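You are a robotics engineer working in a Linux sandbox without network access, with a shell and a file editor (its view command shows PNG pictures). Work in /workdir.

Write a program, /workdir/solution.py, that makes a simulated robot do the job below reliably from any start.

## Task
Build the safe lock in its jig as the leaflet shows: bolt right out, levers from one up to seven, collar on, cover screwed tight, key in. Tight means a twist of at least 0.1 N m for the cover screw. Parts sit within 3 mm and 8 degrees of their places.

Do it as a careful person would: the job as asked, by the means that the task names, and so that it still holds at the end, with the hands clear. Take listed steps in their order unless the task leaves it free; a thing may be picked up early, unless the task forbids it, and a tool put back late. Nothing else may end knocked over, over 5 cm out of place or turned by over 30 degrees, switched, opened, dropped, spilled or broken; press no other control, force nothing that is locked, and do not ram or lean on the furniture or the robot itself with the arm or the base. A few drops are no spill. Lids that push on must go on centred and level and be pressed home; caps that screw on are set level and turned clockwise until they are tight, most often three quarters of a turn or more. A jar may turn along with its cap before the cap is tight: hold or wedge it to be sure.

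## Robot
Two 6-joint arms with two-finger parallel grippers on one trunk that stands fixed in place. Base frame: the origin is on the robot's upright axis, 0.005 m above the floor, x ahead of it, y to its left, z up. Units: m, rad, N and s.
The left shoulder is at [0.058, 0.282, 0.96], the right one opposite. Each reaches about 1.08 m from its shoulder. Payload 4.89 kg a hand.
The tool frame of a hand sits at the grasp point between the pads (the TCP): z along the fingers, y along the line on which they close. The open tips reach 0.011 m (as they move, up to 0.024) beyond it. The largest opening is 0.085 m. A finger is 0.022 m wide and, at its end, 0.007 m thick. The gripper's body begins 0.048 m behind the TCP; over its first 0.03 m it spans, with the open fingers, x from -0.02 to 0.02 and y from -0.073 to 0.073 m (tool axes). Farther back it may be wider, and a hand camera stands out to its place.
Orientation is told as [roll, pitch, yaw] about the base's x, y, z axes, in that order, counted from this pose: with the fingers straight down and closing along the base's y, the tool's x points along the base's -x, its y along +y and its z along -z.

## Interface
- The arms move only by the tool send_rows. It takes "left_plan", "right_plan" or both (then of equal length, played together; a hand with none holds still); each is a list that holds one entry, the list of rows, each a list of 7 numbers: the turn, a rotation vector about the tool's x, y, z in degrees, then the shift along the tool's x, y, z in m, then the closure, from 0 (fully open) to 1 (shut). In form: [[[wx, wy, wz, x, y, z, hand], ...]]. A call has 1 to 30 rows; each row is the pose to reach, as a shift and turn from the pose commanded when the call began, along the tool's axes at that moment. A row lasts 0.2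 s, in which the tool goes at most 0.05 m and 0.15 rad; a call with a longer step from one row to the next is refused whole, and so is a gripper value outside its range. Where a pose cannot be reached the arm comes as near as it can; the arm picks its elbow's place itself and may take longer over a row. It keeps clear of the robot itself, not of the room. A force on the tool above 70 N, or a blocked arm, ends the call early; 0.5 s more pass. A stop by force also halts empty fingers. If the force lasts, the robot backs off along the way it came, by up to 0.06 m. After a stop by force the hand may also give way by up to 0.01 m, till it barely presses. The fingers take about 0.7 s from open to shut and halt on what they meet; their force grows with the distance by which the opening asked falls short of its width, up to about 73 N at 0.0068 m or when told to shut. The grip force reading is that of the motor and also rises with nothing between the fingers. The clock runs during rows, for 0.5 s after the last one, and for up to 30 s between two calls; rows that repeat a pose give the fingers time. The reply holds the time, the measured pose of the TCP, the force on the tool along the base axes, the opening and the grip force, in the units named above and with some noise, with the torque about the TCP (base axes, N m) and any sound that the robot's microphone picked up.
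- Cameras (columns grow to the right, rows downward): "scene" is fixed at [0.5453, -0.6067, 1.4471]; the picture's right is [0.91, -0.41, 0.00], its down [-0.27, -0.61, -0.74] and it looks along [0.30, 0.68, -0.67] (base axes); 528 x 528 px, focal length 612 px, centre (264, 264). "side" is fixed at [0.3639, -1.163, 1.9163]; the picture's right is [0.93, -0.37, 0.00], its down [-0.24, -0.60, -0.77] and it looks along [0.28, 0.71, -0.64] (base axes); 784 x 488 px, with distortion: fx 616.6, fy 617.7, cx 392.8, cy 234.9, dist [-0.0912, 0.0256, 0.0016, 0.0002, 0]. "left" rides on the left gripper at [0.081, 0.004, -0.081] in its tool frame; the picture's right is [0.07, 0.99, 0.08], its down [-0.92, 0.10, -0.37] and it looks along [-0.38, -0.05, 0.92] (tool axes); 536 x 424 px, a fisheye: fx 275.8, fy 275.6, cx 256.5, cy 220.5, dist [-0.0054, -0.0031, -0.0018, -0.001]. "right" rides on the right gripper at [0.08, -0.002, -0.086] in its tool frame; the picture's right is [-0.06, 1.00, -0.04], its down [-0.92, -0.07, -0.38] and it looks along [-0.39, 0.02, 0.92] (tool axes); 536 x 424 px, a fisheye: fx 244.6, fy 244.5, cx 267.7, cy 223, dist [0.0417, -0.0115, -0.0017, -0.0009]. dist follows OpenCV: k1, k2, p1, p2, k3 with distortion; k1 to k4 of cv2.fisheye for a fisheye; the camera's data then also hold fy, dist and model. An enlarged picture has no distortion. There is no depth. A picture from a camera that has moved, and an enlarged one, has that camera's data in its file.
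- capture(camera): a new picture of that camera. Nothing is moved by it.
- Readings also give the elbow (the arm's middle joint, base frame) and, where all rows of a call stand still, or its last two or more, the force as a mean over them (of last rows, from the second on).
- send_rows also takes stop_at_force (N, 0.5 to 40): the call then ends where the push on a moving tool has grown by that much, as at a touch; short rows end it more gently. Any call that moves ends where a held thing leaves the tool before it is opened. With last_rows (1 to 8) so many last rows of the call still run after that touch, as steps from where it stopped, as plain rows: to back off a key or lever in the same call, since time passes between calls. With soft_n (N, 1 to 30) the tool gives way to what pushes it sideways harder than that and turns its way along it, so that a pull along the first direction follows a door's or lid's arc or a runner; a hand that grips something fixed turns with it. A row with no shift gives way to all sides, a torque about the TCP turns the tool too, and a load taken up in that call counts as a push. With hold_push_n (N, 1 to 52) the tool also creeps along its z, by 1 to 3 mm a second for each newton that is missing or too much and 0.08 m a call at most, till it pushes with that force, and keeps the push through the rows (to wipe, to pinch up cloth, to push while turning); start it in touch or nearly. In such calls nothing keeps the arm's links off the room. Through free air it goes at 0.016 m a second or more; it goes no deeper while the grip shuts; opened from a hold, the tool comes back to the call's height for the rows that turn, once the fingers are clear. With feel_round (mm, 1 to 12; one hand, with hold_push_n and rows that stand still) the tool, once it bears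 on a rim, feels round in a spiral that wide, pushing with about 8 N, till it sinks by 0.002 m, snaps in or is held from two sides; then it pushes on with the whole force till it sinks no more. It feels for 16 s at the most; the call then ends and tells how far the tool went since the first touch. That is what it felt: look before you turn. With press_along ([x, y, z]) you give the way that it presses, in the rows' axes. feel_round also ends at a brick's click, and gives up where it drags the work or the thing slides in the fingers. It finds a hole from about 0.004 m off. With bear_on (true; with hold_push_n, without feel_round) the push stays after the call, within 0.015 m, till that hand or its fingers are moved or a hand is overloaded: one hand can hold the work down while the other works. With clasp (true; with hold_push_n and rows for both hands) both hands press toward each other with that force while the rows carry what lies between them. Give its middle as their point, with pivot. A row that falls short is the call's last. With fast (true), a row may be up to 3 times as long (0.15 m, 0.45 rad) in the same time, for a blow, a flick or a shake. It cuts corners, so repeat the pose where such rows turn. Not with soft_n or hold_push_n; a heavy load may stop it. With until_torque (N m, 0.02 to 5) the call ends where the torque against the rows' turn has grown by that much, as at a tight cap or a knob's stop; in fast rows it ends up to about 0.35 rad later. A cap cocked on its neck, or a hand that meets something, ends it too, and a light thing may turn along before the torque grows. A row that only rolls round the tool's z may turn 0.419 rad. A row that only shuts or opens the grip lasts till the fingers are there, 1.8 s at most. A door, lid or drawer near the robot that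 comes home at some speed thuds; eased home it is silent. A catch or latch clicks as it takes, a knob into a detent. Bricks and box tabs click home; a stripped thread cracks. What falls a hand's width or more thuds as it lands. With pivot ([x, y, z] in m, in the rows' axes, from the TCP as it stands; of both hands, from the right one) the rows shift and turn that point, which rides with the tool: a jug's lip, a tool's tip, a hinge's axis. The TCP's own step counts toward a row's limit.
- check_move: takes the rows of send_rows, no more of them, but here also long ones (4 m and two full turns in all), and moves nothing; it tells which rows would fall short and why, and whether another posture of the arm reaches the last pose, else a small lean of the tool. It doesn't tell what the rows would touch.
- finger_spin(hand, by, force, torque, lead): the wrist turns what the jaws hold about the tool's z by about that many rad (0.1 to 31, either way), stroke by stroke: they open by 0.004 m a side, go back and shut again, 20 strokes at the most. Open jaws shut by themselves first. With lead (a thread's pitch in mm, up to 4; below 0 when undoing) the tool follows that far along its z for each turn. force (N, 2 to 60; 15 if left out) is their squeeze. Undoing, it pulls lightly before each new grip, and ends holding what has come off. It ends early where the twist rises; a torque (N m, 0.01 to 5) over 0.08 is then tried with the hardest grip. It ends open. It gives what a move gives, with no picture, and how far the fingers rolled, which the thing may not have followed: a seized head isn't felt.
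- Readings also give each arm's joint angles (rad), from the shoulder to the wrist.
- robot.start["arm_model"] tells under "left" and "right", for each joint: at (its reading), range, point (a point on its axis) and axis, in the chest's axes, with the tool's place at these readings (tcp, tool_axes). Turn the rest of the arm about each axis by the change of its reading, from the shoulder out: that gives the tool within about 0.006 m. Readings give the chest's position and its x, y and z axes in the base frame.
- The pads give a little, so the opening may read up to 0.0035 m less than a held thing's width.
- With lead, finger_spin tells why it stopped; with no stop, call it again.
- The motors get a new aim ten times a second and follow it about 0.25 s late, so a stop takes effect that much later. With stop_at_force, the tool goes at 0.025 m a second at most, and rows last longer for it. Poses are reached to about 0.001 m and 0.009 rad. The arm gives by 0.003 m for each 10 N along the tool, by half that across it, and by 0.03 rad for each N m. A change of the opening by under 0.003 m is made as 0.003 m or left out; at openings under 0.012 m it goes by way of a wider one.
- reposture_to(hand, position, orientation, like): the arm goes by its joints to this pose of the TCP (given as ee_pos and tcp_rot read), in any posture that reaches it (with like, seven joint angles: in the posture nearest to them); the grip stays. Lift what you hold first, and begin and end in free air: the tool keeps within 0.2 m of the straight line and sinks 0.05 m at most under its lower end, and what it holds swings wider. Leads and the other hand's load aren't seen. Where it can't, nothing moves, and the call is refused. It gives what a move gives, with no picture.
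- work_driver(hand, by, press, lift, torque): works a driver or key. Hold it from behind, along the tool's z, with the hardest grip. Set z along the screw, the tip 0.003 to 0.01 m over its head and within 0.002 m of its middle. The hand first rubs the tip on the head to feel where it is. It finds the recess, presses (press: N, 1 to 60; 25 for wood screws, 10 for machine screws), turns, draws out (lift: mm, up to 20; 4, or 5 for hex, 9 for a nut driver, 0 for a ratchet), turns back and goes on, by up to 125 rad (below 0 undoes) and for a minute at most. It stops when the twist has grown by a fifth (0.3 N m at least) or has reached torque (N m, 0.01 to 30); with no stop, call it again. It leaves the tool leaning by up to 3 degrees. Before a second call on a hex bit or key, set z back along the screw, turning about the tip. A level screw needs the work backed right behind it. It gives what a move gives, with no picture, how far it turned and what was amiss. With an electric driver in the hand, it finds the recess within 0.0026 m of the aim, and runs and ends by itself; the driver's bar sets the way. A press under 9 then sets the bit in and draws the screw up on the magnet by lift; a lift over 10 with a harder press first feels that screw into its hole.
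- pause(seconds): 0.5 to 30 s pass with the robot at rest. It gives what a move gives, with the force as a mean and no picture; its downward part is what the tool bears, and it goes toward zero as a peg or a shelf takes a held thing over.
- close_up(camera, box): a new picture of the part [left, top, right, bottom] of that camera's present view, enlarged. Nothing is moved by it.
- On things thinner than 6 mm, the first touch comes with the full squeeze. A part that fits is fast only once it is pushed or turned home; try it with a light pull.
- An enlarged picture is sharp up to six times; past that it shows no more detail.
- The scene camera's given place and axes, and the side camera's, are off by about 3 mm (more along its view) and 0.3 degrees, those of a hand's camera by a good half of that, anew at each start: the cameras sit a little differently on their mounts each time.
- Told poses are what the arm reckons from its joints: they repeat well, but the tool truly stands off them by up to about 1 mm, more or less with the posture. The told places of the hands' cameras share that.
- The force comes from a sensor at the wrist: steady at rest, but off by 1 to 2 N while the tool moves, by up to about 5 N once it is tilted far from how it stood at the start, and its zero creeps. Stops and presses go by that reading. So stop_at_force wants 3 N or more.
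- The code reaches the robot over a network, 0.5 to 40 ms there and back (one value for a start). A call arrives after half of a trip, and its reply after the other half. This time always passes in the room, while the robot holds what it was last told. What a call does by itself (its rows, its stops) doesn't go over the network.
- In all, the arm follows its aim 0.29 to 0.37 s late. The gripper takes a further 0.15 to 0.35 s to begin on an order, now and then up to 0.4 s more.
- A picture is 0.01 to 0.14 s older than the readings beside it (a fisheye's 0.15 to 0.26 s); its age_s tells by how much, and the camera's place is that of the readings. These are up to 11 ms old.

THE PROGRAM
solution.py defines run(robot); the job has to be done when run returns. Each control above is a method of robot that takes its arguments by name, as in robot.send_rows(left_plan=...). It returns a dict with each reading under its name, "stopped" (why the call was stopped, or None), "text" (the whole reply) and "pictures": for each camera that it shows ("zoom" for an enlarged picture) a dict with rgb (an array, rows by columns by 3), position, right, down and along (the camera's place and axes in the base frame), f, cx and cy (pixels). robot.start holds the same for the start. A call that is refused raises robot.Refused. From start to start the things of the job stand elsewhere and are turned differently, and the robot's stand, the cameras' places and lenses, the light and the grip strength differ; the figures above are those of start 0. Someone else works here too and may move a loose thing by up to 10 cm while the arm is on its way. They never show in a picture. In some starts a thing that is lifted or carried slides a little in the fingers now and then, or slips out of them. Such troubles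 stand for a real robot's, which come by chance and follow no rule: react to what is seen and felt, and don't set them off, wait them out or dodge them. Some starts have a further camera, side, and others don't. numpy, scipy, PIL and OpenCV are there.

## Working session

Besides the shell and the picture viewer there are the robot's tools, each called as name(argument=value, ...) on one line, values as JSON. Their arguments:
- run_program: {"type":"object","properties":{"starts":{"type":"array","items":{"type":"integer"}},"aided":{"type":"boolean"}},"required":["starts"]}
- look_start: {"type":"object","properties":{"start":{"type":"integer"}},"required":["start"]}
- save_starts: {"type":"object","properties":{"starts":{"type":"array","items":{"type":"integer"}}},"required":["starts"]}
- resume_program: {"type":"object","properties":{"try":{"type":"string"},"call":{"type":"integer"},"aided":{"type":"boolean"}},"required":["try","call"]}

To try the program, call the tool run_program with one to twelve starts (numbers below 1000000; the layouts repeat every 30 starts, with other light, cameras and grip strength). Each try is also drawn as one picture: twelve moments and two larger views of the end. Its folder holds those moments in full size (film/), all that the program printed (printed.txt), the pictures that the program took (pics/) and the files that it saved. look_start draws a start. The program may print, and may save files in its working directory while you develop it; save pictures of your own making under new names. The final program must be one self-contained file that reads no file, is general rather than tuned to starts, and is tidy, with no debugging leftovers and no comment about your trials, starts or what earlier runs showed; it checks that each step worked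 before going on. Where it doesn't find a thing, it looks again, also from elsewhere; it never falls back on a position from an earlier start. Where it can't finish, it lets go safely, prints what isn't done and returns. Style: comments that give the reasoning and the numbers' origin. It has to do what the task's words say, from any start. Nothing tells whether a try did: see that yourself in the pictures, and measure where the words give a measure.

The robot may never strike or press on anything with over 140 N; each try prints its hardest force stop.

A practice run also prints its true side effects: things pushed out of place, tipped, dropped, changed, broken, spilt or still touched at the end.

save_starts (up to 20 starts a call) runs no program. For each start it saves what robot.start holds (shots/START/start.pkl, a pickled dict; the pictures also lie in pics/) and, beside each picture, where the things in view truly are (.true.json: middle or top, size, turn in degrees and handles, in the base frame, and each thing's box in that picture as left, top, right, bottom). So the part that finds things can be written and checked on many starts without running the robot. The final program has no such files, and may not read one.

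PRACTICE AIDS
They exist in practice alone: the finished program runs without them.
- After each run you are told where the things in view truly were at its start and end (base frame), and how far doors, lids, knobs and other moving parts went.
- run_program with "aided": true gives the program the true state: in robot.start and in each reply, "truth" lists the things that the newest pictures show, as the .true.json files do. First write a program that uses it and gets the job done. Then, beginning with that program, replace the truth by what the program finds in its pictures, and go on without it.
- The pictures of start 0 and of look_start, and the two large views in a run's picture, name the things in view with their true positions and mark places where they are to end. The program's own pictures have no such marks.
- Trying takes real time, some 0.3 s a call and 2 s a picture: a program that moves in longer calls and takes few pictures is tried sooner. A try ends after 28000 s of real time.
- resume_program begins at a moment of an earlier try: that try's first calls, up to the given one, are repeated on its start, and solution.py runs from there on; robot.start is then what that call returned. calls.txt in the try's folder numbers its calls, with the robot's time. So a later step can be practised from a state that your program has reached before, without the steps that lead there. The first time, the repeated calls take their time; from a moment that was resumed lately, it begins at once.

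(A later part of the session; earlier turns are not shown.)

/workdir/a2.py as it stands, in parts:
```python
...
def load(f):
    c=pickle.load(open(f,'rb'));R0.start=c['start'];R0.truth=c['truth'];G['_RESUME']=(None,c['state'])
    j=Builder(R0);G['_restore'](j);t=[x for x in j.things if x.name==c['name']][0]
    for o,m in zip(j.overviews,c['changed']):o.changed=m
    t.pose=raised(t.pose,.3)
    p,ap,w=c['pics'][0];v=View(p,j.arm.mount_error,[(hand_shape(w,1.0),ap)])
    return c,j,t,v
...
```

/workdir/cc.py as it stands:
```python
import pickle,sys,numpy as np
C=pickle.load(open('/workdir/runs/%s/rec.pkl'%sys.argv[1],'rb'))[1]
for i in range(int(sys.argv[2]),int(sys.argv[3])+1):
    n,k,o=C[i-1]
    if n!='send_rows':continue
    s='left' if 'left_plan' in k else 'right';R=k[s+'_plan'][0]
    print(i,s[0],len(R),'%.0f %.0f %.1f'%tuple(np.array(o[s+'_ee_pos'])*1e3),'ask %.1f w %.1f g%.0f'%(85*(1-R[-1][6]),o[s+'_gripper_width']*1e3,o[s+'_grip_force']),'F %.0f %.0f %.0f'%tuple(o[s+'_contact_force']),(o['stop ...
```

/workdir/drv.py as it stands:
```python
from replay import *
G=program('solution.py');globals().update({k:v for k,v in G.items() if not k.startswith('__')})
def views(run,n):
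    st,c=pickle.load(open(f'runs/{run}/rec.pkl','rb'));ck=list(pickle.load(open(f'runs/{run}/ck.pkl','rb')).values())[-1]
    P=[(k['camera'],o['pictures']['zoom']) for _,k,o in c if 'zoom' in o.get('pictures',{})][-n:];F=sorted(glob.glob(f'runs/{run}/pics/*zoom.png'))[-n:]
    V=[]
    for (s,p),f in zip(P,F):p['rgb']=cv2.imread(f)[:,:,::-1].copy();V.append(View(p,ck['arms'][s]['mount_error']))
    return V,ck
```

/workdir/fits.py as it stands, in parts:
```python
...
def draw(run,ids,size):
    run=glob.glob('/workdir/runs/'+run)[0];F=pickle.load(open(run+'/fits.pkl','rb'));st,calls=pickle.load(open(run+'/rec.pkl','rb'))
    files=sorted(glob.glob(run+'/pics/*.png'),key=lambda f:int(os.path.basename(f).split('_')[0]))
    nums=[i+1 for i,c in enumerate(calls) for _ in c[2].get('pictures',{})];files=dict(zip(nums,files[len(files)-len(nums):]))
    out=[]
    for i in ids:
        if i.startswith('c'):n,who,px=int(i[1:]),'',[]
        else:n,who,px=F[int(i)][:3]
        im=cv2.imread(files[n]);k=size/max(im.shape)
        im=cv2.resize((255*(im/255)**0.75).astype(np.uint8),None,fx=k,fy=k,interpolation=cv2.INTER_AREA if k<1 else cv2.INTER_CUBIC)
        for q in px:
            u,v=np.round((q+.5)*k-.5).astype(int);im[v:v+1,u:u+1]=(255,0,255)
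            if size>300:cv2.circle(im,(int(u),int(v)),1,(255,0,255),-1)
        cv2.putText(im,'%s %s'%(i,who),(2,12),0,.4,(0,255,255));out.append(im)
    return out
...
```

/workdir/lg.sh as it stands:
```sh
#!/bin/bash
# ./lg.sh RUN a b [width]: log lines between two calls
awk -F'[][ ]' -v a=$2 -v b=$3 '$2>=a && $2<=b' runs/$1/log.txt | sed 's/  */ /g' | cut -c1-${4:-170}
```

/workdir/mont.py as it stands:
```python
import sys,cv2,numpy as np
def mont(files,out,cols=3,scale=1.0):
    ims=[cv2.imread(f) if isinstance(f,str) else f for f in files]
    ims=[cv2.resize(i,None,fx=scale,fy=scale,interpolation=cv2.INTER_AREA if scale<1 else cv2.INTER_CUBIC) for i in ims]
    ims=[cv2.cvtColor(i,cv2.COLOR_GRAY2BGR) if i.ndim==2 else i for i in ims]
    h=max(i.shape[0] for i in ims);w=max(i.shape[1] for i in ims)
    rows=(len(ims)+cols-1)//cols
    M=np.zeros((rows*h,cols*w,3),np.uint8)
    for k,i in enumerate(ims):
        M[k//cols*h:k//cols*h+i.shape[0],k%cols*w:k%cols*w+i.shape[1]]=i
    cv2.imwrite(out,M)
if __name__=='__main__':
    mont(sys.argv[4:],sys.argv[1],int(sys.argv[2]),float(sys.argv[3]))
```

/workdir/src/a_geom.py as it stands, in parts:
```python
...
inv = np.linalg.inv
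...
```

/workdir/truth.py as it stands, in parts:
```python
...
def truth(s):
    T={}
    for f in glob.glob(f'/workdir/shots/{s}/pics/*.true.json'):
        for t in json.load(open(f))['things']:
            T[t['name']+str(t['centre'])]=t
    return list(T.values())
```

```bash
cd /workdir && python3 cc.py 035_start98 566 575; python3 cc.py 035_start98 808 815; ./lg.sh 035_start99 255 305 200 | head -40; python3 fits.py 035_start98 v/a.png 4 400 185 c585 c588 c592 186 187 189 c812
```

```text
566 r 29 914 -251 872.6 ask 16.0 w 15.7 g0 F 0 -0 0 
568 r 2 912 -252 861.5 ask 16.0 w 15.7 g0 F 1 -0 -0 
569 r 13 913 -251 829.4 ask 16.0 w 15.7 g0 F 1 -0 0 
570 r 3 913 -251 829.3 ask 0.0 w 4.1 g78 F 1 -0 0 
571 r 4 913 -251 856.1 ask 0.0 w 0.0 g26 F 1 -0 -0 
572 r 8 913 -251 855.8 ask 0.0 w 0.0 g66 F 1 0 -0 row 1 the held thing left t
573 r 8 802 -67 1011.7 ask 0.0 w 0.0 g66 F 1 -0 0 
574 r 3 802 -67 1011.5 ask 85.0 w 85.3 g0 F 1 -0 0 
808 r 30 928 -215 849.0 ask 85.0 w 85.3 g0 F 1 0 -1 
809 r 6 940 -205 848.2 ask 85.0 w 85.3 g0 F 1 0 -1 
810 r 3 940 -205 848.1 ask 85.0 w 85.3 g0 F 1 0 -1 
812 r 30 945 -264 840.7 ask 85.0 w 85.3 g1 F -5 -50 -0 
813 r 4 943 -274 838.7 ask 85.0 w 85.6 g0 F 0 -3 0 row 4 the force on the tool
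814 r 18 543 -490 981.4 ask 85.0 w 85.3 g0 F 1 -0 -1 
815 l 1 550 500 984.6 ask 85.0 w 84.8 g0 F 1 0 0 
[255 411s] spotted driver None 0.3s
[255 411s] fit#109 _sp sup 0.52 (894.8 -232.5 741.5 y103.7 t83.0) moved 0.0mm 0.0deg
[255 411s] grip driver right cost 84.0 {'point': array([-7.61, -2.47, 68.4 ]), 'yaw': 3.142, 'width': 0.033, 'pitch': 1.047, 'opening': 0.043, 'cost': 1.399}
[257 424s] fit#110 look_closely sup 0.33 (896.0 -232.5 741.5 y102.9 t83.0) moved 1.2mm 0.8deg
[267 441s] NOTE blots []
[271 448s] leads ['0.21', '0.21', '0.20', '0.20', '0.19']
[271 448s] leads ['0.36', '0.31', '0.30', '0.28', '0.26']
[271 448s] NOTE astray driver False 3.3s 
[274 454s] leads ['0.54', '0.53', '0.51', '0.49', '0.48']
[281 471s] astray driver 11 3 sup 0.47 (1049.7 -115.7 769.0 y57.2 t82.4) credit 1.00 room 27.8
[289 493s] astray driver 4 7 sup 0.46 (1084.1 -210.1 747.2 y51.6 t80.0) credit 1.00 room 8.0
[289 493s] leads ['0.63', '0.63', '0.59', '0.58', '0.55']
[297 518s] astray driver 27 9 sup 0.49 (1113.7 -299.8 773.5 y0.2 t53.1) credit 1.00 room 39.4
[305 541s] astray driver 18 9 sup 0.51 (1138.8 -214.1 746.0 y-9.2 t52.3) credit 1.00 room 12.0
[305 541s] NOTE astray driver False 79.7s Traceback (most recent call last):
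  File "/workdir/fits.py", line 20, in <module>
    mont(draw(sys.argv[1],sys.argv[5:],int(sys.argv[4])),sys.argv[2],int(sys.argv[3]))
         ~~~~^^^^^^^^^^^^^^^^^^^^^^^^^^^^^^^^^^^^^^^^^^^
  File "/workdir/fits.py", line 12, in draw
    im=cv2.imread(files[n]);k=size/max(im.shape)
                  ~~~~~^^^
KeyError: 812
```

View /workdir/v/a.png

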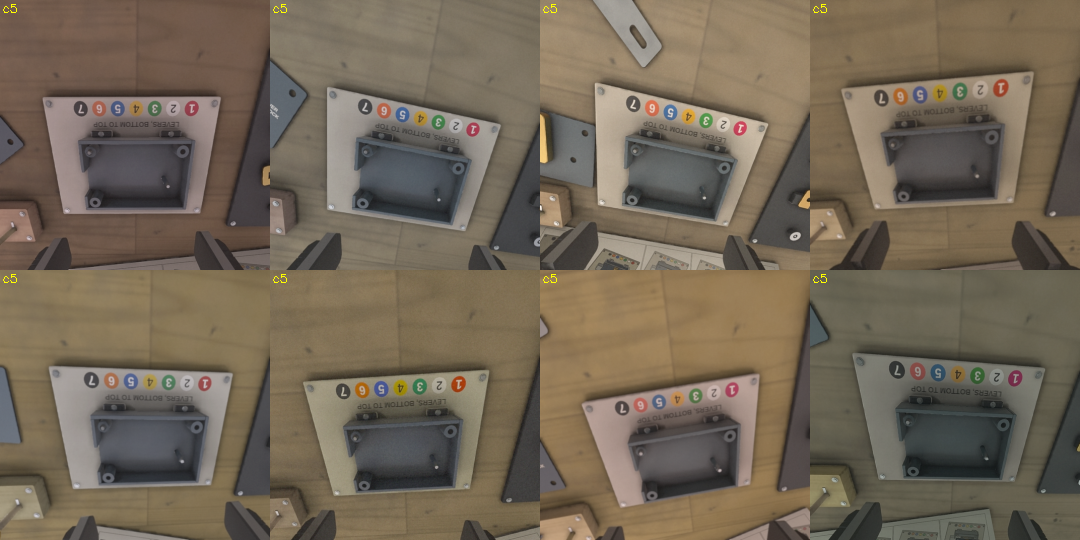

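```bash
cd /workdir && python3 fits.py 035_start98 v/a.png 4 380 185 c585 c588 c592 186 187 189 c811 && python3 fits.py 035_start99 v/b.png 2 560 109 110
```

```text
(no output)
```

View /workdir/v/a.png

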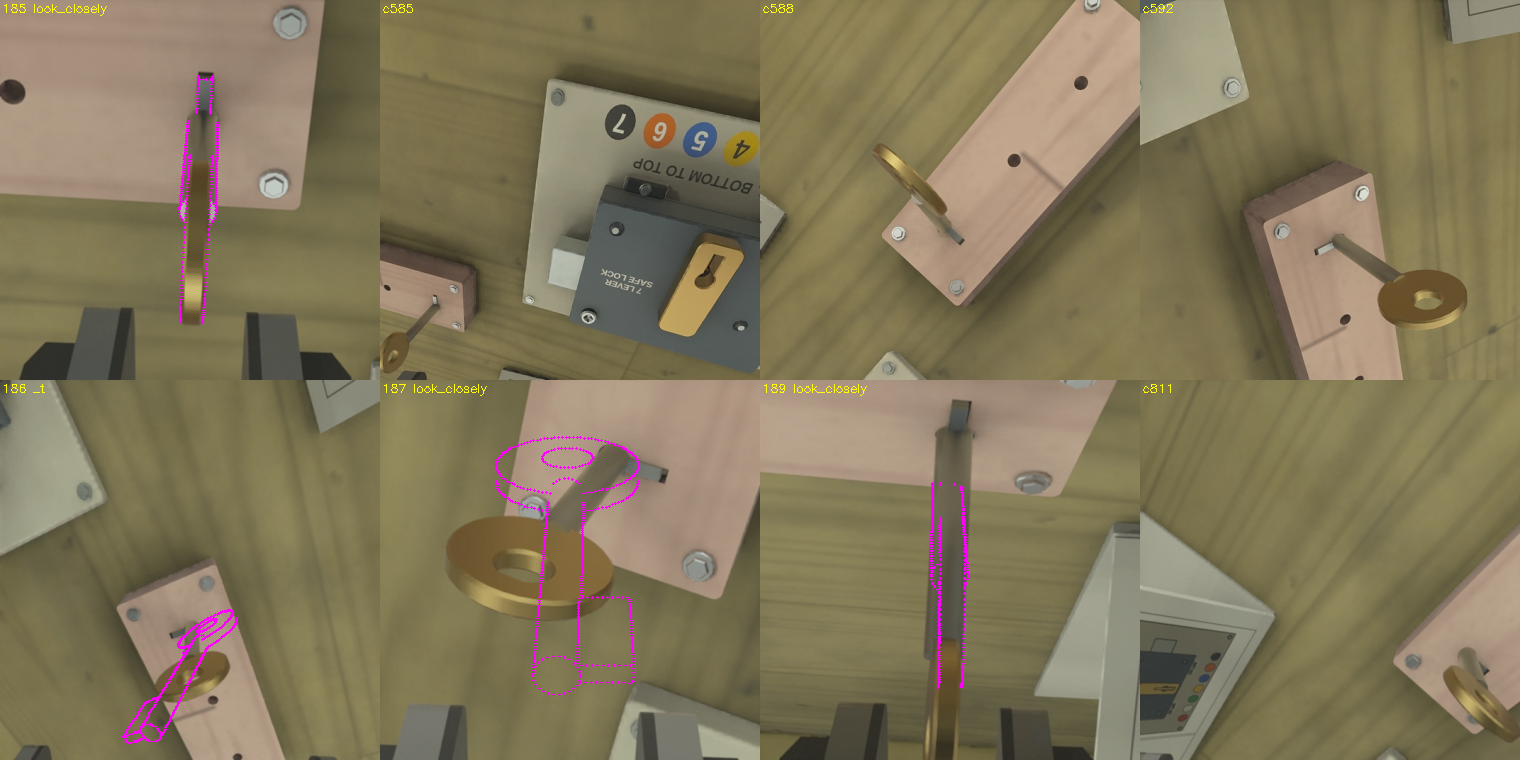

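View /workdir/v/b.png

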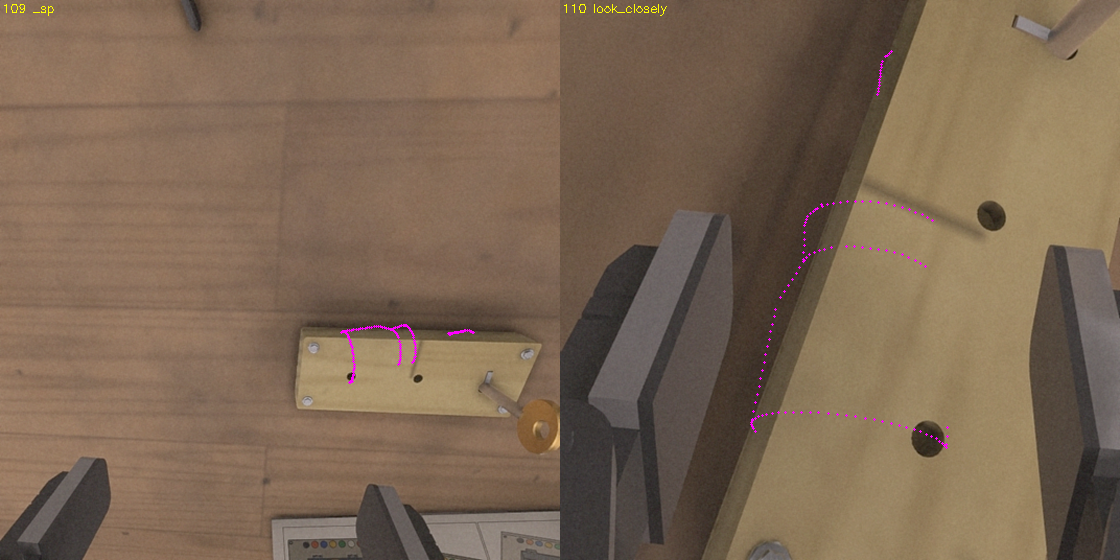

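```bash
cd /workdir && python3 fits.py 035_start91 v/a.png 3 480 c356 113 114; cat a1.py a2.py rp.py; ls cases | tr '\n' ' '; cat truth.py | head -30
```

```text
"""collect astray cases from recorded runs: python3 a1.py RUN [max]"""
from rp import *
import copy
run=glob.glob('/workdir/runs/'+sys.argv[1])[0];lo,hi=map(int,sys.argv[2:4])
import rp
oprog=rp.program
def prog(src):
    G=oprog(src);o=G['Finder'].spot_astray
    def sa(self,thing,view,spot,half):
        R=G['_ROB'][0]
        if R.n>hi:raise End('enough')
        if R.n>=lo:
            c=dict(state=copy.deepcopy(G['_state'](self)),name=thing.name,spot=spot,half=half,pics=[(view.lens,self.arm.pose,self.arm.width)],truth=R.truth,start=R.start,changed=[x.changed for x in self.overviews])
            pickle.dump(c,open('cases/%s_%d.pkl'%(sys.argv[1],R.n),'wb'));print(R.n,thing.name)
        o(self,thing,view,spot,half)
    G['Finder'].spot_astray=sa;return G
rp.program=prog;play(sys.argv[1])
"""offline test of the first-picture part of spot_astray on saved cases"""
from drv import *
import time
np.set_printoptions(precision=1,suppress=True,linewidth=170)
class R0:n=0;clock=0;truth=[]
G['_ROB'][0]=R0
def load(f):
    c=pickle.load(open(f,'rb'));R0.start=c['start'];R0.truth=c['truth'];G['_RESUME']=(None,c['state'])
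    j=Builder(R0);G['_restore'](j);t=[x for x in j.things if x.name==c['name']][0]
    for o,m in zip(j.overviews,c['changed']):o.changed=m
    t.pose=raised(t.pose,.3)
    p,ap,w=c['pics'][0];v=View(p,j.arm.mount_error,[(hand_shape(w,1.0),ap)])
    return c,j,t,v
def err(j,t,pose):
    name={'lever':'red white green yellow blue orange black'.split()[int(t.name[-1])-1]+' marked' if t.kind=='lever' else '','screw':'cover screw','cover':'lock cover'}.get(t.kind,t.kind)
    P=t.shape.points;c=apply(pose,(P.min(0)+P.max(0))/2)
    T=sorted([x for x in R0.truth if name in x['name']],key=lambda x:norm(x['centre']-c))
    return (c-T[0]['centre'])*1e3 if T else np.full(3,999.),(T[0]['tilt'] if T else -1)
if __name__=='__main__':
  for f in sorted(sum([glob.glob('cases/%s.pkl'%a) for a in sys.argv[1:]],[])):
    c,j,t,v=load(f);t0=time.time();print(f[6:-4],t.name)
    def fu(thing,view,fits):
        E=[(e,p,*err(j,t,p)) for e,p in fits];ok=lambda x:norm(x[2][:2])<6 and abs(x[2][2])<14 and (abs(tilt_of(x[1])/DEG-x[3])<20 or t.kind in('driver','collar'))
        good=[x for x in E if ok(x)];bad=[x for x in E if not ok(x)]
        s=lambda x:'%.2f %s t%.0f/%d'%(x[0],x[2],tilt_of(x[1])/DEG,x[3])
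        print('   %.0fs'%(time.time()-t0),'true:',len(good),s(good[0]) if good else None,' false:',s(bad[0]) if bad else None)
        return bool(good) and good[0][0]>.45
    j.follow_up=fu;G['_spa'](j,t,v,c['spot'],c['half'])
"""replay a run (also with practice drops) up to call N, calling hook(job, thing) at pick/find_lost; returns G"""
from replay import *
def play(run,stop=None,hooks={},src=None):
    run=glob.glob('/workdir/runs/'+run)[0];G=program(src or run+'/solution.py');G.get('_DROP',{}).update(budget=1e9)
    drops=[l for l in open(run+'/log.txt') if 'PRACTICE DROP' in l]
    def md(self,part,goal):
        R=G['_ROB'][0];n=[int(l[1:].split()[0]) for l in drops if 0<int(l[1:].split()[0])-R.n<=4]
        if n:
            while R.n<n[0]:self.arm.read(R.send_rows())
            self.arm.aim=self.arm.pose;raise G['Slipped']
    G['_maybe_drop']=md
    for key,f in hooks.items():
        cls,name=key.split('.')
        def h(self,*a,o=getattr(G[cls],name),f=f,**k):
            r=o(self,*a,**k);f(G,self,r,*a);return r
        setattr(G[cls],name,h)
    G['run'](Replay(run));return G
032_start32_166.pkl 032_start32_197.pkl 032_start32_238.pkl 032_start32_267.pkl 032_start35_118.pkl 032_start35_91.pkl 032_start38_111.pkl 032_start38_157.pkl 032_start38_160.pkl 032_start38_163.pkl 032_start38_173.pkl 033_start1_186.pkl 033_start33_134.pkl 033_start33_214.pkl 033_start33_217.pkl 033_start33_220.pkl 033_start33_223.pkl 033_start33_227.pkl 033_start33_249.pkl 033_start33_252.pkl 033_start33_255.pkl 033_start33_258.pkl 033_start33_262.pkl 033_start35_126.pkl 033_start35_171.pkl 033_start44_164.pkl 033_start44_195.pkl 033_start46_223.pkl ov_032_start31.pkl ov_032_start33.pkl ov_032_start38.pkl ov_032_start44.pkl import json,glob,numpy as np
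def truth(s):
    T={}
    for f in glob.glob(f'/workdir/shots/{s}/pics/*.true.json'):
        for t in json.load(open(f))['things']:
            T[t['name']+str(t['centre'])]=t
    return list(T.values())
```

View /workdir/v/a.png

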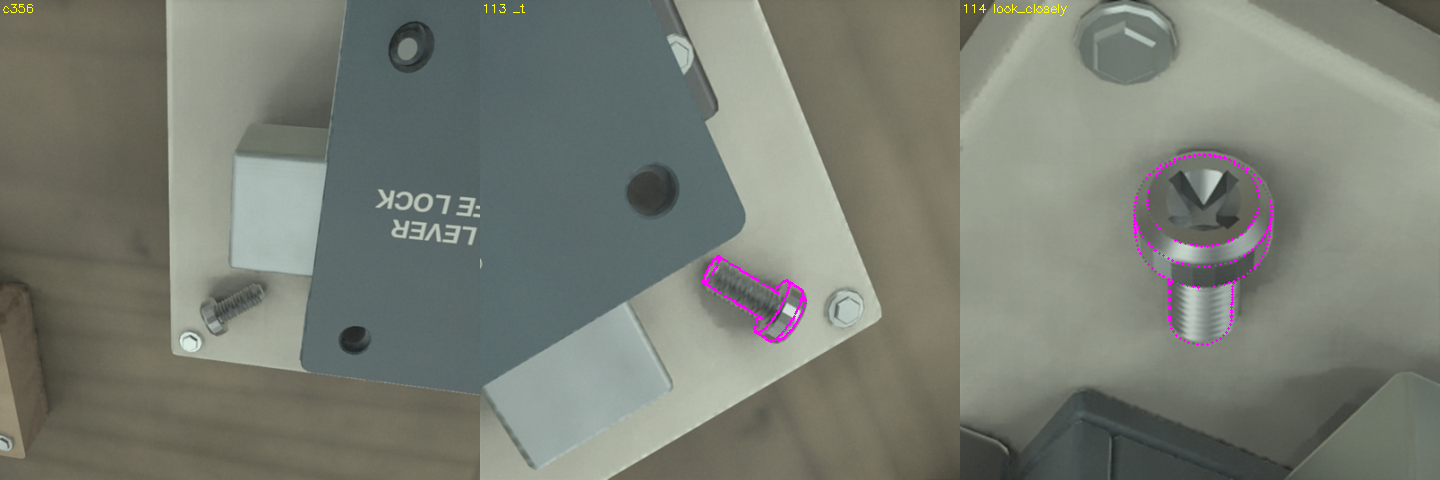

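```bash
cd /workdir && for r in runs/0{12,18,27,28,29,30,31,32,33,34,35}_*; do [ -f $r/log.txt ] && awk -v r=$(basename $r) '/PRACTICE DROP/{p=1;next} /NOTE slipped/{if(!p)s=s" "$1$4$5$6;p=0} END{if(s)print r,s}' $r/log.txt; done | sed 's/slipped/ /g' ; ls shots | tr '\n' ' '; python3 - <<'E'
from truth import *
import os
for s in sorted(map(int,os.listdir('shots'))):
    if s%30>=20 or s>=30:continue
    T=truth(s);c=[t for t in T if 'case' in t['name']];d=[t for t in T if 'driver' in t['name']]
    if not c or not d:print(s,'-',[t['name'] for t in T][:3]);continue
    c=c[0];a=np.radians(c['yaw']);R=np.array([[np.cos(a),np.sin(a)],[-np.sin(a),np.cos(a)]])
    print(s,np.round(R@(np.array(d[0]['centre'][:2])-c['centre'][:2]),2),d[0]['yaw'],end=' | ')
E
```

```text
018_start2  [83 lever2
018_start7  [50 bolt
027_start5  [183 lever7
028_start0  [179 lever3 [325 lever5 [340 lever5 [413 lever5
028_start1  [71 lever1 [129 lever4
029_start11  [84 bolt
029_start14  [76 bolt [307 lever7
032_start32  [254 lever3
032_start33  [120 lever1 [237 bolt
032_start35  [105 lever1 [204 lever1
032_start44  [104 lever1
033_start1  [98 lever2 [526 lever6
033_start44  [330 lever7
034_start60  [57 bolt
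034_start67  [59 bolt [167 lever4 [322 cover
034_start70  [257 bolt
034_start71  [57 bolt
035_start103  [76 lever1
035_start104  [60 bolt [185 lever6 [246 lever6
035_start105  [119 lever4
035_start91  [155 lever6 [343 screw2
035_start98  [571 key
0 1 10 11 12 13 14 15 16 17 18 19 2 3 30 31 32 4 5 6 60 61 7 8 9 0 - ['red marked lever', 'white marked lever', 'green marked lever']
1 - ['red marked lever', 'white marked lever', 'green marked lever']
2 - ['red marked lever', 'white marked lever', 'green marked lever']
3 - ['red marked lever', 'white marked lever', 'green marked lever']
4 - ['red marked lever', 'white marked lever', 'green marked lever']
5 - ['red marked lever', 'white marked lever', 'green marked lever']
6 - ['red marked lever', 'white marked lever', 'green marked lever']
7 - ['red marked lever', 'white marked lever', 'green marked lever']
8 - ['red marked lever', 'white marked lever', 'green marked lever']
9 - ['red marked lever', 'white marked lever', 'green marked lever']
10 - ['red marked lever', 'white marked lever', 'green marked lever']
11 - ['red marked lever', 'white marked lever', 'green marked lever']
12 - ['red marked lever', 'white marked lever', 'green marked lever']
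13 - ['red marked lever', 'white marked lever', 'green marked lever']
14 - ['red marked lever', 'white marked lever', 'green marked lever']
15 - ['red marked lever', 'white marked lever', 'green marked lever']
16 - ['red marked lever', 'white marked lever', 'green marked lever']
17 - ['red marked lever', 'white marked lever', 'green marked lever']
18 - ['red marked lever', 'white marked lever', 'green marked lever']
19 - ['red marked lever', 'white marked lever', 'green marked lever']
```

```bash
cd /workdir && python3 - <<'E'
import pickle,glob,numpy as np
np.set_printoptions(precision=2,suppress=True)
seen={}
for r in sorted(glob.glob('runs/0[23]*')):
    try:ck=pickle.load(open(r+'/ck.pkl','rb'))
    except: continue
    if 'driver' not in ck:continue
    T=ck['driver']['things'];h=T['driver']['home']
    if h is None:continue
    L=np.linalg.inv(T['jig']['pose'])@h
    seen[int(r.split('start')[1])%30]=(L@[0,0,.05,1])[:2],round(np.degrees(np.arctan2(L[1,2],L[0,2])))
for k in sorted(seen):print(k,*seen[k],end=' | ')
from truth import *
print([t['name'] for t in truth(0)])
E
grep -h "astray key" runs/034*/log.txt | sed 's/  */ /g' | cut -c1-130 | head -30; grep -l "astray key" runs/03*/log.txt
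```

```text
1 [0.32 0.  ] -61 | 2 [ 0.39 -0.05] -104 | 3 [ 0.37 -0.09] -155 | 4 [0.34 0.09] -97 | 5 [0.4  0.04] -164 | 6 [ 0.42 -0.06] -20 | 7 [ 0.36 -0.02] -111 | 8 [0.37 0.08] -120 | 9 [ 0.38 -0.14] -65 | 10 [0.38 0.08] -56 | 12 [0.41 0.04] -26 | 13 [0.31 0.04] -96 | 14 [0.36 0.06] -39 | 15 [0.37 0.02] -106 | 16 [ 0.39 -0.07] -61 | 17 [0.37 0.05] -111 | 18 [0.35 0.06] -68 | 19 [0.38 0.02] -122 | ['red marked lever', 'white marked lever', 'green marked lever', 'yellow marked lever', 'blue marked lever', 'orange marked lever', 'black marked lever', 'lever collar', 'lock bolt', 'lock cover', 'safe key', 'cover screw', 'cover screw', 'stubby screwdriver']
[578 1219s] astray key 31 4 sup 0.45 (753.2 -99.5 827.2 y-96.6 t153.2) credit 1.00 room 0.4
[586 1246s] astray key 3 28 sup 0.39 (744.2 -94.2 771.9 y176.5 t90.2) credit 0.74 room 6.3
[586 1246s] NOTE astray key False 104.7s 
[589 1261s] NOTE astray key False 38.4s 
[599 1316s] astray key 0 7 sup 0.42 (709.9 -83.4 766.1 y-29.0 t81.9) credit 1.00 room 0.7
[607 1365s] astray key 3 5 sup 0.38 (746.0 -92.0 785.2 y178.4 t102.7) credit 0.71 room 5.2
[615 1393s] astray key 0 3 sup 0.41 (705.5 -92.4 763.9 y-78.7 t92.4) credit 1.00 room -0.6
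[615 1393s] NOTE astray key False 148.5s 
[625 1425s] astray key 1 1 sup 0.37 (793.8 -100.5 768.3 y45.5 t92.8) credit 1.00 room 0.2
[631 1440s] astray key 0 1 sup 0.35 (786.8 -36.3 769.4 y148.2 t86.6) credit 0.78 room 0.5
[631 1440s] NOTE astray key False 71.7s 
[640 1489s] astray key 0 1 sup 0.40 (793.8 -101.0 771.6 y-175.8 t96.2) credit 1.00 room -0.0
[640 1489s] NOTE astray key False 55.2s 
[649 1563s] astray key 2 22 sup 0.54 (797.6 -101.3 773.7 y-95.3 t99.8) credit 1.00 room -1.7
[655 1584s] astray key 0 2 sup 0.32 (838.6 -128.1 841.5 y168.3 t165.6) credit 1.00 room -2.3
[655 1584s] NOTE astray key False 85.9s 
[664 1631s] astray key 20 1 sup 0.22 (830.4 -160.4 796.7 y152.2 t96.2) credit 1.00 room -2.5
[670 1646s] astray key 2 18 sup 0.49 (706.8 -92.0 763.3 y82.5 t72.1) credit 1.00 room 2.7
[670 1646s] NOTE astray key False 80.8s 
[680 1681s] astray key 0 6 sup 0.48 (791.9 -101.0 772.0 y164.6 t97.3) credit 1.00 room 1.8
[688 1730s] astray key 0 3 sup 0.36 (857.3 56.9 748.1 y87.8 t79.5) credit 0.70 room -2.6
[688 1730s] NOTE astray key False 94.9s 
[698 1786s] astray key 8 9 sup 0.36 (740.9 -94.2 759.9 y175.4 t90.1) credit 0.74 room -1.9
[706 1814s] astray key 7 1 sup 0.37 (701.7 66.4 753.3 y85.7 t61.4) credit 0.70 room -1.8
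[706 1814s] NOTE astray key False 89.8s 
[716 1843s] astray key 0 2 sup 0.40 (793.1 -103.1 767.1 y72.3 t88.5) credit 1.00 room 0.5
[724 1892s] astray key 0 16 sup 0.39 (737.9 -74.3 770.4 y-4.2 t91.5) credit 0.84 room 7.4
[724 1892s] NOTE astray key False 93.5s 
[734 1927s] astray key 0 3 sup 0.42 (793.8 -101.3 772.3 y-59.3 t96.0) credit 1.00 room -0.1
[742 1976s] astray key 1 2 sup 0.44 (811.4 -103.2 770.5 y-96.2 t95.5) credit 1.00 room -1.8
runs/034_start64/log.txt
runs/034_start66/log.txt
runs/034_start67/log.txt
runs/034_start72/log.txt
runs/035_start98/log.txt
```

```bash
cd /workdir && for s in 64 66 67 72; do echo == $s; grep -h "key" runs/034_start$s/log.txt | grep -v "NOTE astray key False" | sed 's/  */ /g' | cut -c1-120 | awk 'NR<=8' ; tail -2 runs/034_start$s/printed.txt; done; cat replay.py drv.py
```

```text
== 64
[25 45s] spotted key None 0.4s
[547 1135s] ===== key
[547 1135s] grip key right cost 0.0 {'point': array([ 0. , 0. , 63.68]), 'yaw': 1.571, 'width': 0.004, 'opening': 0.016}
[553 1149s] gripped key width 4.1 of 3.8 48.5 [-0.17 0.48 0.65]
[555 1150s] in hand key [ 0.25 0.04 -0.04] [-0.05 0.35 -0.14] w 4.1
[558 1156s] NOTE PRACTICE DROP key 7 10
[558 1156s] NOTE slipped key
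[578 1219s] astray key 31 4 sup 0.45 (753.2 -99.5 827.2 y-96.6 t153.2) credit 1.00 room 0.4
RuntimeError('practice budget')
== 66
[25 45s] spotted key None 0.4s
[898 1656s] ===== key
[898 1656s] grip key right cost 0.0 {'point': array([ 0. , 0. , 65.89]), 'yaw': 1.571, 'width': 0.004, 'opening': 0.016}
[903 1668s] gripped key width 4.0 of 3.9 67.1 [-0.28 -0.4 -0.21]
[905 1670s] in hand key [-0.55 0.25 -0.03] [-0.28 0.23 -0.22] w 4.0
[908 1675s] NOTE PRACTICE DROP key 4 10
[908 1675s] NOTE slipped key
[929 1717s] astray key 0 5 sup 0.56 (882.0 -214.5 746.7 y160.3 t90.7) credit 1.00 room -2.8
Stopped: the key would not go in its place.
Not done: key is not in place.
== 67
[25 43s] spotted key None 0.4s
[941 1711s] ===== key
[941 1711s] grip key right cost 0.0 {'point': array([ 0. , 0. , 64.72]), 'yaw': 1.571, 'width': 0.004, 'opening': 0.016}
[947 1725s] gripped key width 4.1 of 3.9 68.4 [-0.04 -0.62 -0.32]
[949 1727s] in hand key [-0.06 0. -0.02] [-0.19 -0.07 -0.07] w 4.1
[952 1731s] NOTE PRACTICE DROP key 1 10
[952 1731s] NOTE slipped key
[973 1775s] astray key 11 1 sup 0.37 (1009.3 -177.4 772.7 y-14.1 t88.2) credit 1.00 room 38.5
Stopped: the key is out of reach.
Not done: key is not in place.
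== 72
[25 46s] spotted key None 0.4s
[699 1440s] ===== key
[699 1440s] grip key right cost 0.0 {'point': array([ 0. , 0. , 64.27]), 'yaw': 1.571, 'width': 0.004, 'opening': 0.016}
[704 1453s] gripped key width 3.9 of 3.8 90.2 [-0.94 0.32 0.25]
[706 1455s] in hand key [ 0.5 0.54 -0. ] [-0.29 0.35 -0.35] w 3.9
[709 1460s] NOTE PRACTICE DROP key 6 10
[709 1460s] NOTE slipped key
[729 1500s] astray key 0 7 sup 0.59 (661.9 41.2 744.7 y68.8 t90.7) credit 1.00 room -1.1
The lock is built.
"""python3 replay.py RUNDIR [solution file]: runs a program against the recorded replies."""
import pickle,glob,sys,os,cv2,numpy as np
from mont import mont
class End(BaseException):pass
class Replay:
    replay=True
    class Refused(Exception):pass
    def __init__(s,run):
        s.start,s.calls=pickle.load(open(run+'/rec.pkl','rb'));s.i=0
        s.files=[f for f in sorted(glob.glob(run+'/pics/*.png'),key=lambda f:int(os.path.basename(f).split('_')[0]))]
        n=sum(len(c[2].get('pictures',{})) for c in s.calls);s.files=s.files[len(s.files)-n:]
    def __getattr__(s,name):
        def f(**kw):
            if s.i>=len(s.calls) or s.calls[s.i][0]!=name:raise End('replay diverges at call %d: %s'%(s.i+1,name))
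            o=s.calls[s.i][2];s.i+=1
            if o.get('refused'):raise s.Refused(o['refused'])
            for p in o.get('pictures',{}).values():p['file']=s.files.pop(0);p['rgb']=cv2.imread(p['file'])[:,:,::-1].copy()
            return o
        return f
def program(src):
    G={'__name__':'sol'};exec(compile(open(src).read(),src,'exec'),G);return G
def replay(run,src=None):
    run=glob.glob('/workdir/runs/'+run)[0];G=program(src or run+'/solution.py');G['run'](Replay(run));return G
from replay import *
G=program('solution.py');globals().update({k:v for k,v in G.items() if not k.startswith('__')})
def views(run,n):
    st,c=pickle.load(open(f'runs/{run}/rec.pkl','rb'));ck=list(pickle.load(open(f'runs/{run}/ck.pkl','rb')).values())[-1]
    P=[(k['camera'],o['pictures']['zoom']) for _,k,o in c if 'zoom' in o.get('pictures',{})][-n:];F=sorted(glob.glob(f'runs/{run}/pics/*zoom.png'))[-n:]
    V=[]
    for (s,p),f in zip(P,F):p['rgb']=cv2.imread(f)[:,:,::-1].copy();V.append(View(p,ck['arms'][s]['mount_error']))
    return V,ck
```

```bash
cd /workdir && ./lg.sh 034_start66 925 960 210 | head -16; ./lg.sh 034_start72 725 770 150 | head -24; ./lg.sh 034_start67 952 1100 150 | grep -v leads | head -20;  ./lg.sh 034_start64 558 580 150
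```

```text
[929 1717s] astray key 0 5 sup 0.56 (882.0 -214.5 746.7 y160.3 t90.7) credit 1.00 room -2.8
[929 1717s] fit#257 _t sup 0.55 (882.0 -214.5 746.7 y160.3 t90.7) moved 0.0mm 0.0deg
[929 1717s] NOTE astray key True 25.2s err [ 0.4 -0.5 -0.9] yaw 160/156 tilt 91/90
[929 1717s] grip key right cost 53.9 {'point': array([ 0. , 0. , 41.51]), 'width': 0.007, 'pitch': -0.419, 'offset': 0.003, 'probe': 0.004, 'pinch': 1, 'opening': 0.016, 'cost': 10.207}
[932 1733s] fit#258 look_closely sup 0.86 (882.9 -213.6 746.1 y154.2 t89.6) moved 1.4mm 1.3deg
[935 1737s] touch z 789.00 F -8.4
[936 1738s] touch z 789.10 F -6.4
[937 1739s] touch z 789.10 F -5.0
[938 1741s] touch z 789.10 F -3.4
[938 1741s] NOTE no hold 17.972806318773515
[939 1742s] grip key right cost 57.4 {'point': array([ 0. , 0. , 41.51]), 'yaw': 3.142, 'width': 0.007, 'pitch': 0.279, 'offset': -0.003, 'probe': 0.004, 'pinch': 1, 'opening': 0.016, 'cost': 9.788}
[941 1748s] fit#259 look_closely sup 0.83 (881.7 -215.0 747.6 y167.7 t91.8) moved 2.3mm 2.3deg
[944 1752s] touch z 787.60 F -10.7
[945 1753s] touch z 787.60 F -9.3
[946 1754s] touch z 787.60 F -7.7
[947 1756s] touch z 787.60 F -6.2
[729 1500s] astray key 0 7 sup 0.59 (661.9 41.2 744.7 y68.8 t90.7) credit 1.00 room -1.1
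[729 1500s] fit#219 _t sup 0.57 (661.9 41.2 744.7 y68.8 t90.7) moved 0.0mm 0.0deg
[729 1500s] NOTE astray key True 26.0s err [-0. -0.4 -0.8] yaw 69/75 tilt 91/90
[729 1500s] grip key left cost 7.5 {'point': array([ 0. , 0. , 40.48]), 'width': 0.007, 'probe': 0.004, 'pinch': 1, 'opening': 0.013, 'cost': 7.5}
[731 1512s] fit#220 look_closely sup 0.58 (662.1 41.2 743.9 y78.9 t89.6) moved 0.9mm 1.4deg
[734 1518s] gripped key width 6.9 of 6.8 35.3 [-0.03 -0.8 3.97]
[736 1520s] fit#221 look_at_load sup 0.71 (662.0 41.4 768.0 y78.1 t89.7) moved 0.4mm 0.6deg
[736 1520s] fit#222 slid sup 0.73 (661.7 41.5 768.9 y47.6 t92.8) moved 2.8mm 3.1deg
[736 1520s] in hand key [-0.34 0.08 0.1 ] [ 0.05 -0.1 -0.56] w 6.9
[736 1520s] NOTE handover key [ 0. 0. 64.27] 0.0 90.0
[738 1525s] fit#223 look_at_load sup 0.82 (679.7 46.0 826.2 y79.6 t45.7) moved 0.1mm 0.2deg
[738 1525s] fit#224 slid sup 0.81 (679.7 44.8 825.7 y79.1 t45.3) moved 1.0mm 0.6deg
[738 1525s] in hand key [ 0. -0.06 -0.06] [0.09 0.12 0.15] w 6.9
[742 1536s] fit#225 hand_over sup 0.93 (679.9 45.7 826.6 y79.8 t46.1) moved 0.6mm 0.5deg
[744 1541s] gripped key width 3.9 of 3.8 89.8 [0.7 0.58 0.14]
[750 1558s] fit#226 look_at_load sup 0.96 (819.6 -12.1 800.3 y-91.5 t0.8) moved 0.5mm 0.8deg
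[750 1558s] fit#227 slid sup 0.94 (820.6 -12.1 798.6 y-91.4 t2.6) moved 0.5mm 2.5deg
[750 1558s] in hand key [0.46 0.19 0. ] [ 0.02 -0.7 -0.32] w 3.9
[751 1558s] fit#228 look_at_case sup 0.89 (839.9 -12.7 781.8 y-91.8 t0.1) moved 0.6mm 0.1deg
[751 1558s] aligned [ 0.02 -0.21 0.09 -0.21]
[754 1569s] touch z 846.00 F 2.7
[754 1569s] lowered to 1.7 of -3.0 [-5.11 0.69 2.55]
[757 1573s] fit#229 check_seat sup 0.82 (819.6 -12.2 756.7 y-91.9 t0.5) moved 0.4mm 0.5deg
[757 1573s] SEATED? key [ 0.12 -0.28 0.29] [-0.14 -0.44 -0.04]
[952 1731s] NOTE PRACTICE DROP key 1 10
[952 1731s] NOTE slipped key
[962 1746s] NOTE blots [(404, array([215., 136.]))]
[973 1775s] astray key 11 1 sup 0.37 (1009.3 -177.4 772.7 y-14.1 t88.2) credit 1.00 room 38.5
[981 1797s] astray key 3 8 sup 0.43 (972.6 -107.9 745.0 y5.4 t91.7) credit 1.00 room 8.3
[989 1846s] astray key 9 23 sup 0.51 (923.3 -225.7 817.6 y89.2 t142.7) credit 1.00 room 13.6
[997 1871s] astray key 4 5 sup 0.47 (956.2 -126.7 759.9 y-8.7 t90.7) credit 1.00 room 3.4
[997 1871s] NOTE astray key False 127.8s 
[1007 1901s] astray key 6 9 sup 0.48 (964.6 -126.4 749.3 y-40.7 t91.6) credit 1.00 room 3.8
[1015 1926s] astray key 5 1 sup 0.46 (962.8 -136.7 762.6 y7.0 t88.8) credit 1.00 room 7.0
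[1023 1975s] astray key 3 27 sup 0.55 (939.9 -217.8 733.9 y78.7 t90.3) credit 1.00 room -0.2
[1023 1975s] fit#255 _t sup 0.58 (939.9 -217.8 733.9 y78.7 t90.3) moved 0.0mm 0.0deg
[1023 1975s] NOTE astray key True 105.6s err [ 0.3 0. -0.3] yaw 79/81 tilt 90/90
[1025 1987s] END scale 1.0192330872410844
[558 1156s] NOTE PRACTICE DROP key 7 10
[558 1156s] NOTE slipped key
[568 1170s] NOTE blots [(607, array([ 22., -85.]))]
[571 1174s] leads ['0.42', '0.41', '0.39', '0.39', '0.39']
[571 1174s] leads ['0.67', '0.61', '0.60', '0.58', '0.57']
[578 1219s] astray key 31 4 sup 0.45 (753.2 -99.5 827.2 y-96.6 t153.2) credit 1.00 room 0.4
```

```bash
cd /workdir && python3 - <<'E'
from fits import *
mont(draw('034_start66',['257','258'],400)+draw('034_start72',['219','220'],400)+draw('034_start67',['255'],400)+draw('034_start64',['c571','c575','c578'],400),'v/a.png',4)
E
```

```text
Traceback (most recent call last):
  File "<stdin>", line 2, in <module>
  File "/workdir/fits.py", line 12, in draw
    im=cv2.imread(files[n]);k=size/max(im.shape)
                  ~~~~~^^^
KeyError: 575
```

View /workdir/v/a.png

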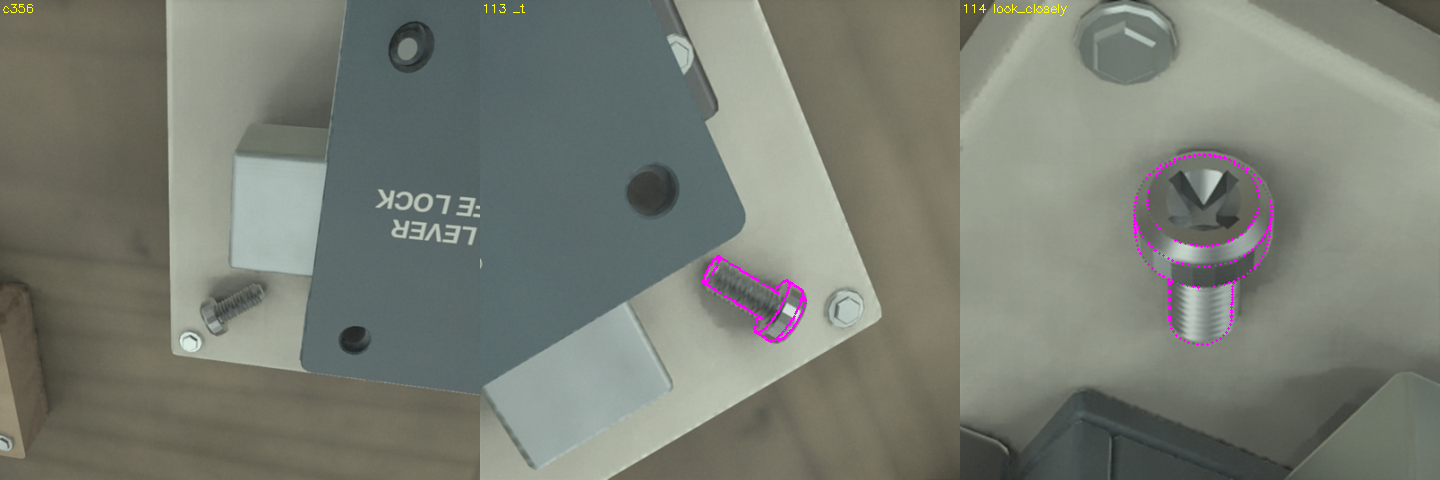

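```bash
cd /workdir && sed -i "s/n,who,px=int(i\[1:\]),'',\[\]/n,who,px=min(files,key=lambda k:abs(k-int(i[1:]))),'',[]/" fits.py && rm v/a.png && python3 - <<'E'
from fits import *
mont(draw('034_start66',['257','258'],400)+draw('034_start72',['219','220'],400)+draw('034_start67',['255'],400)+draw('034_start64',['c571','c575','c578'],400),'v/a.png',4)
E
```

```text
(no output)
```

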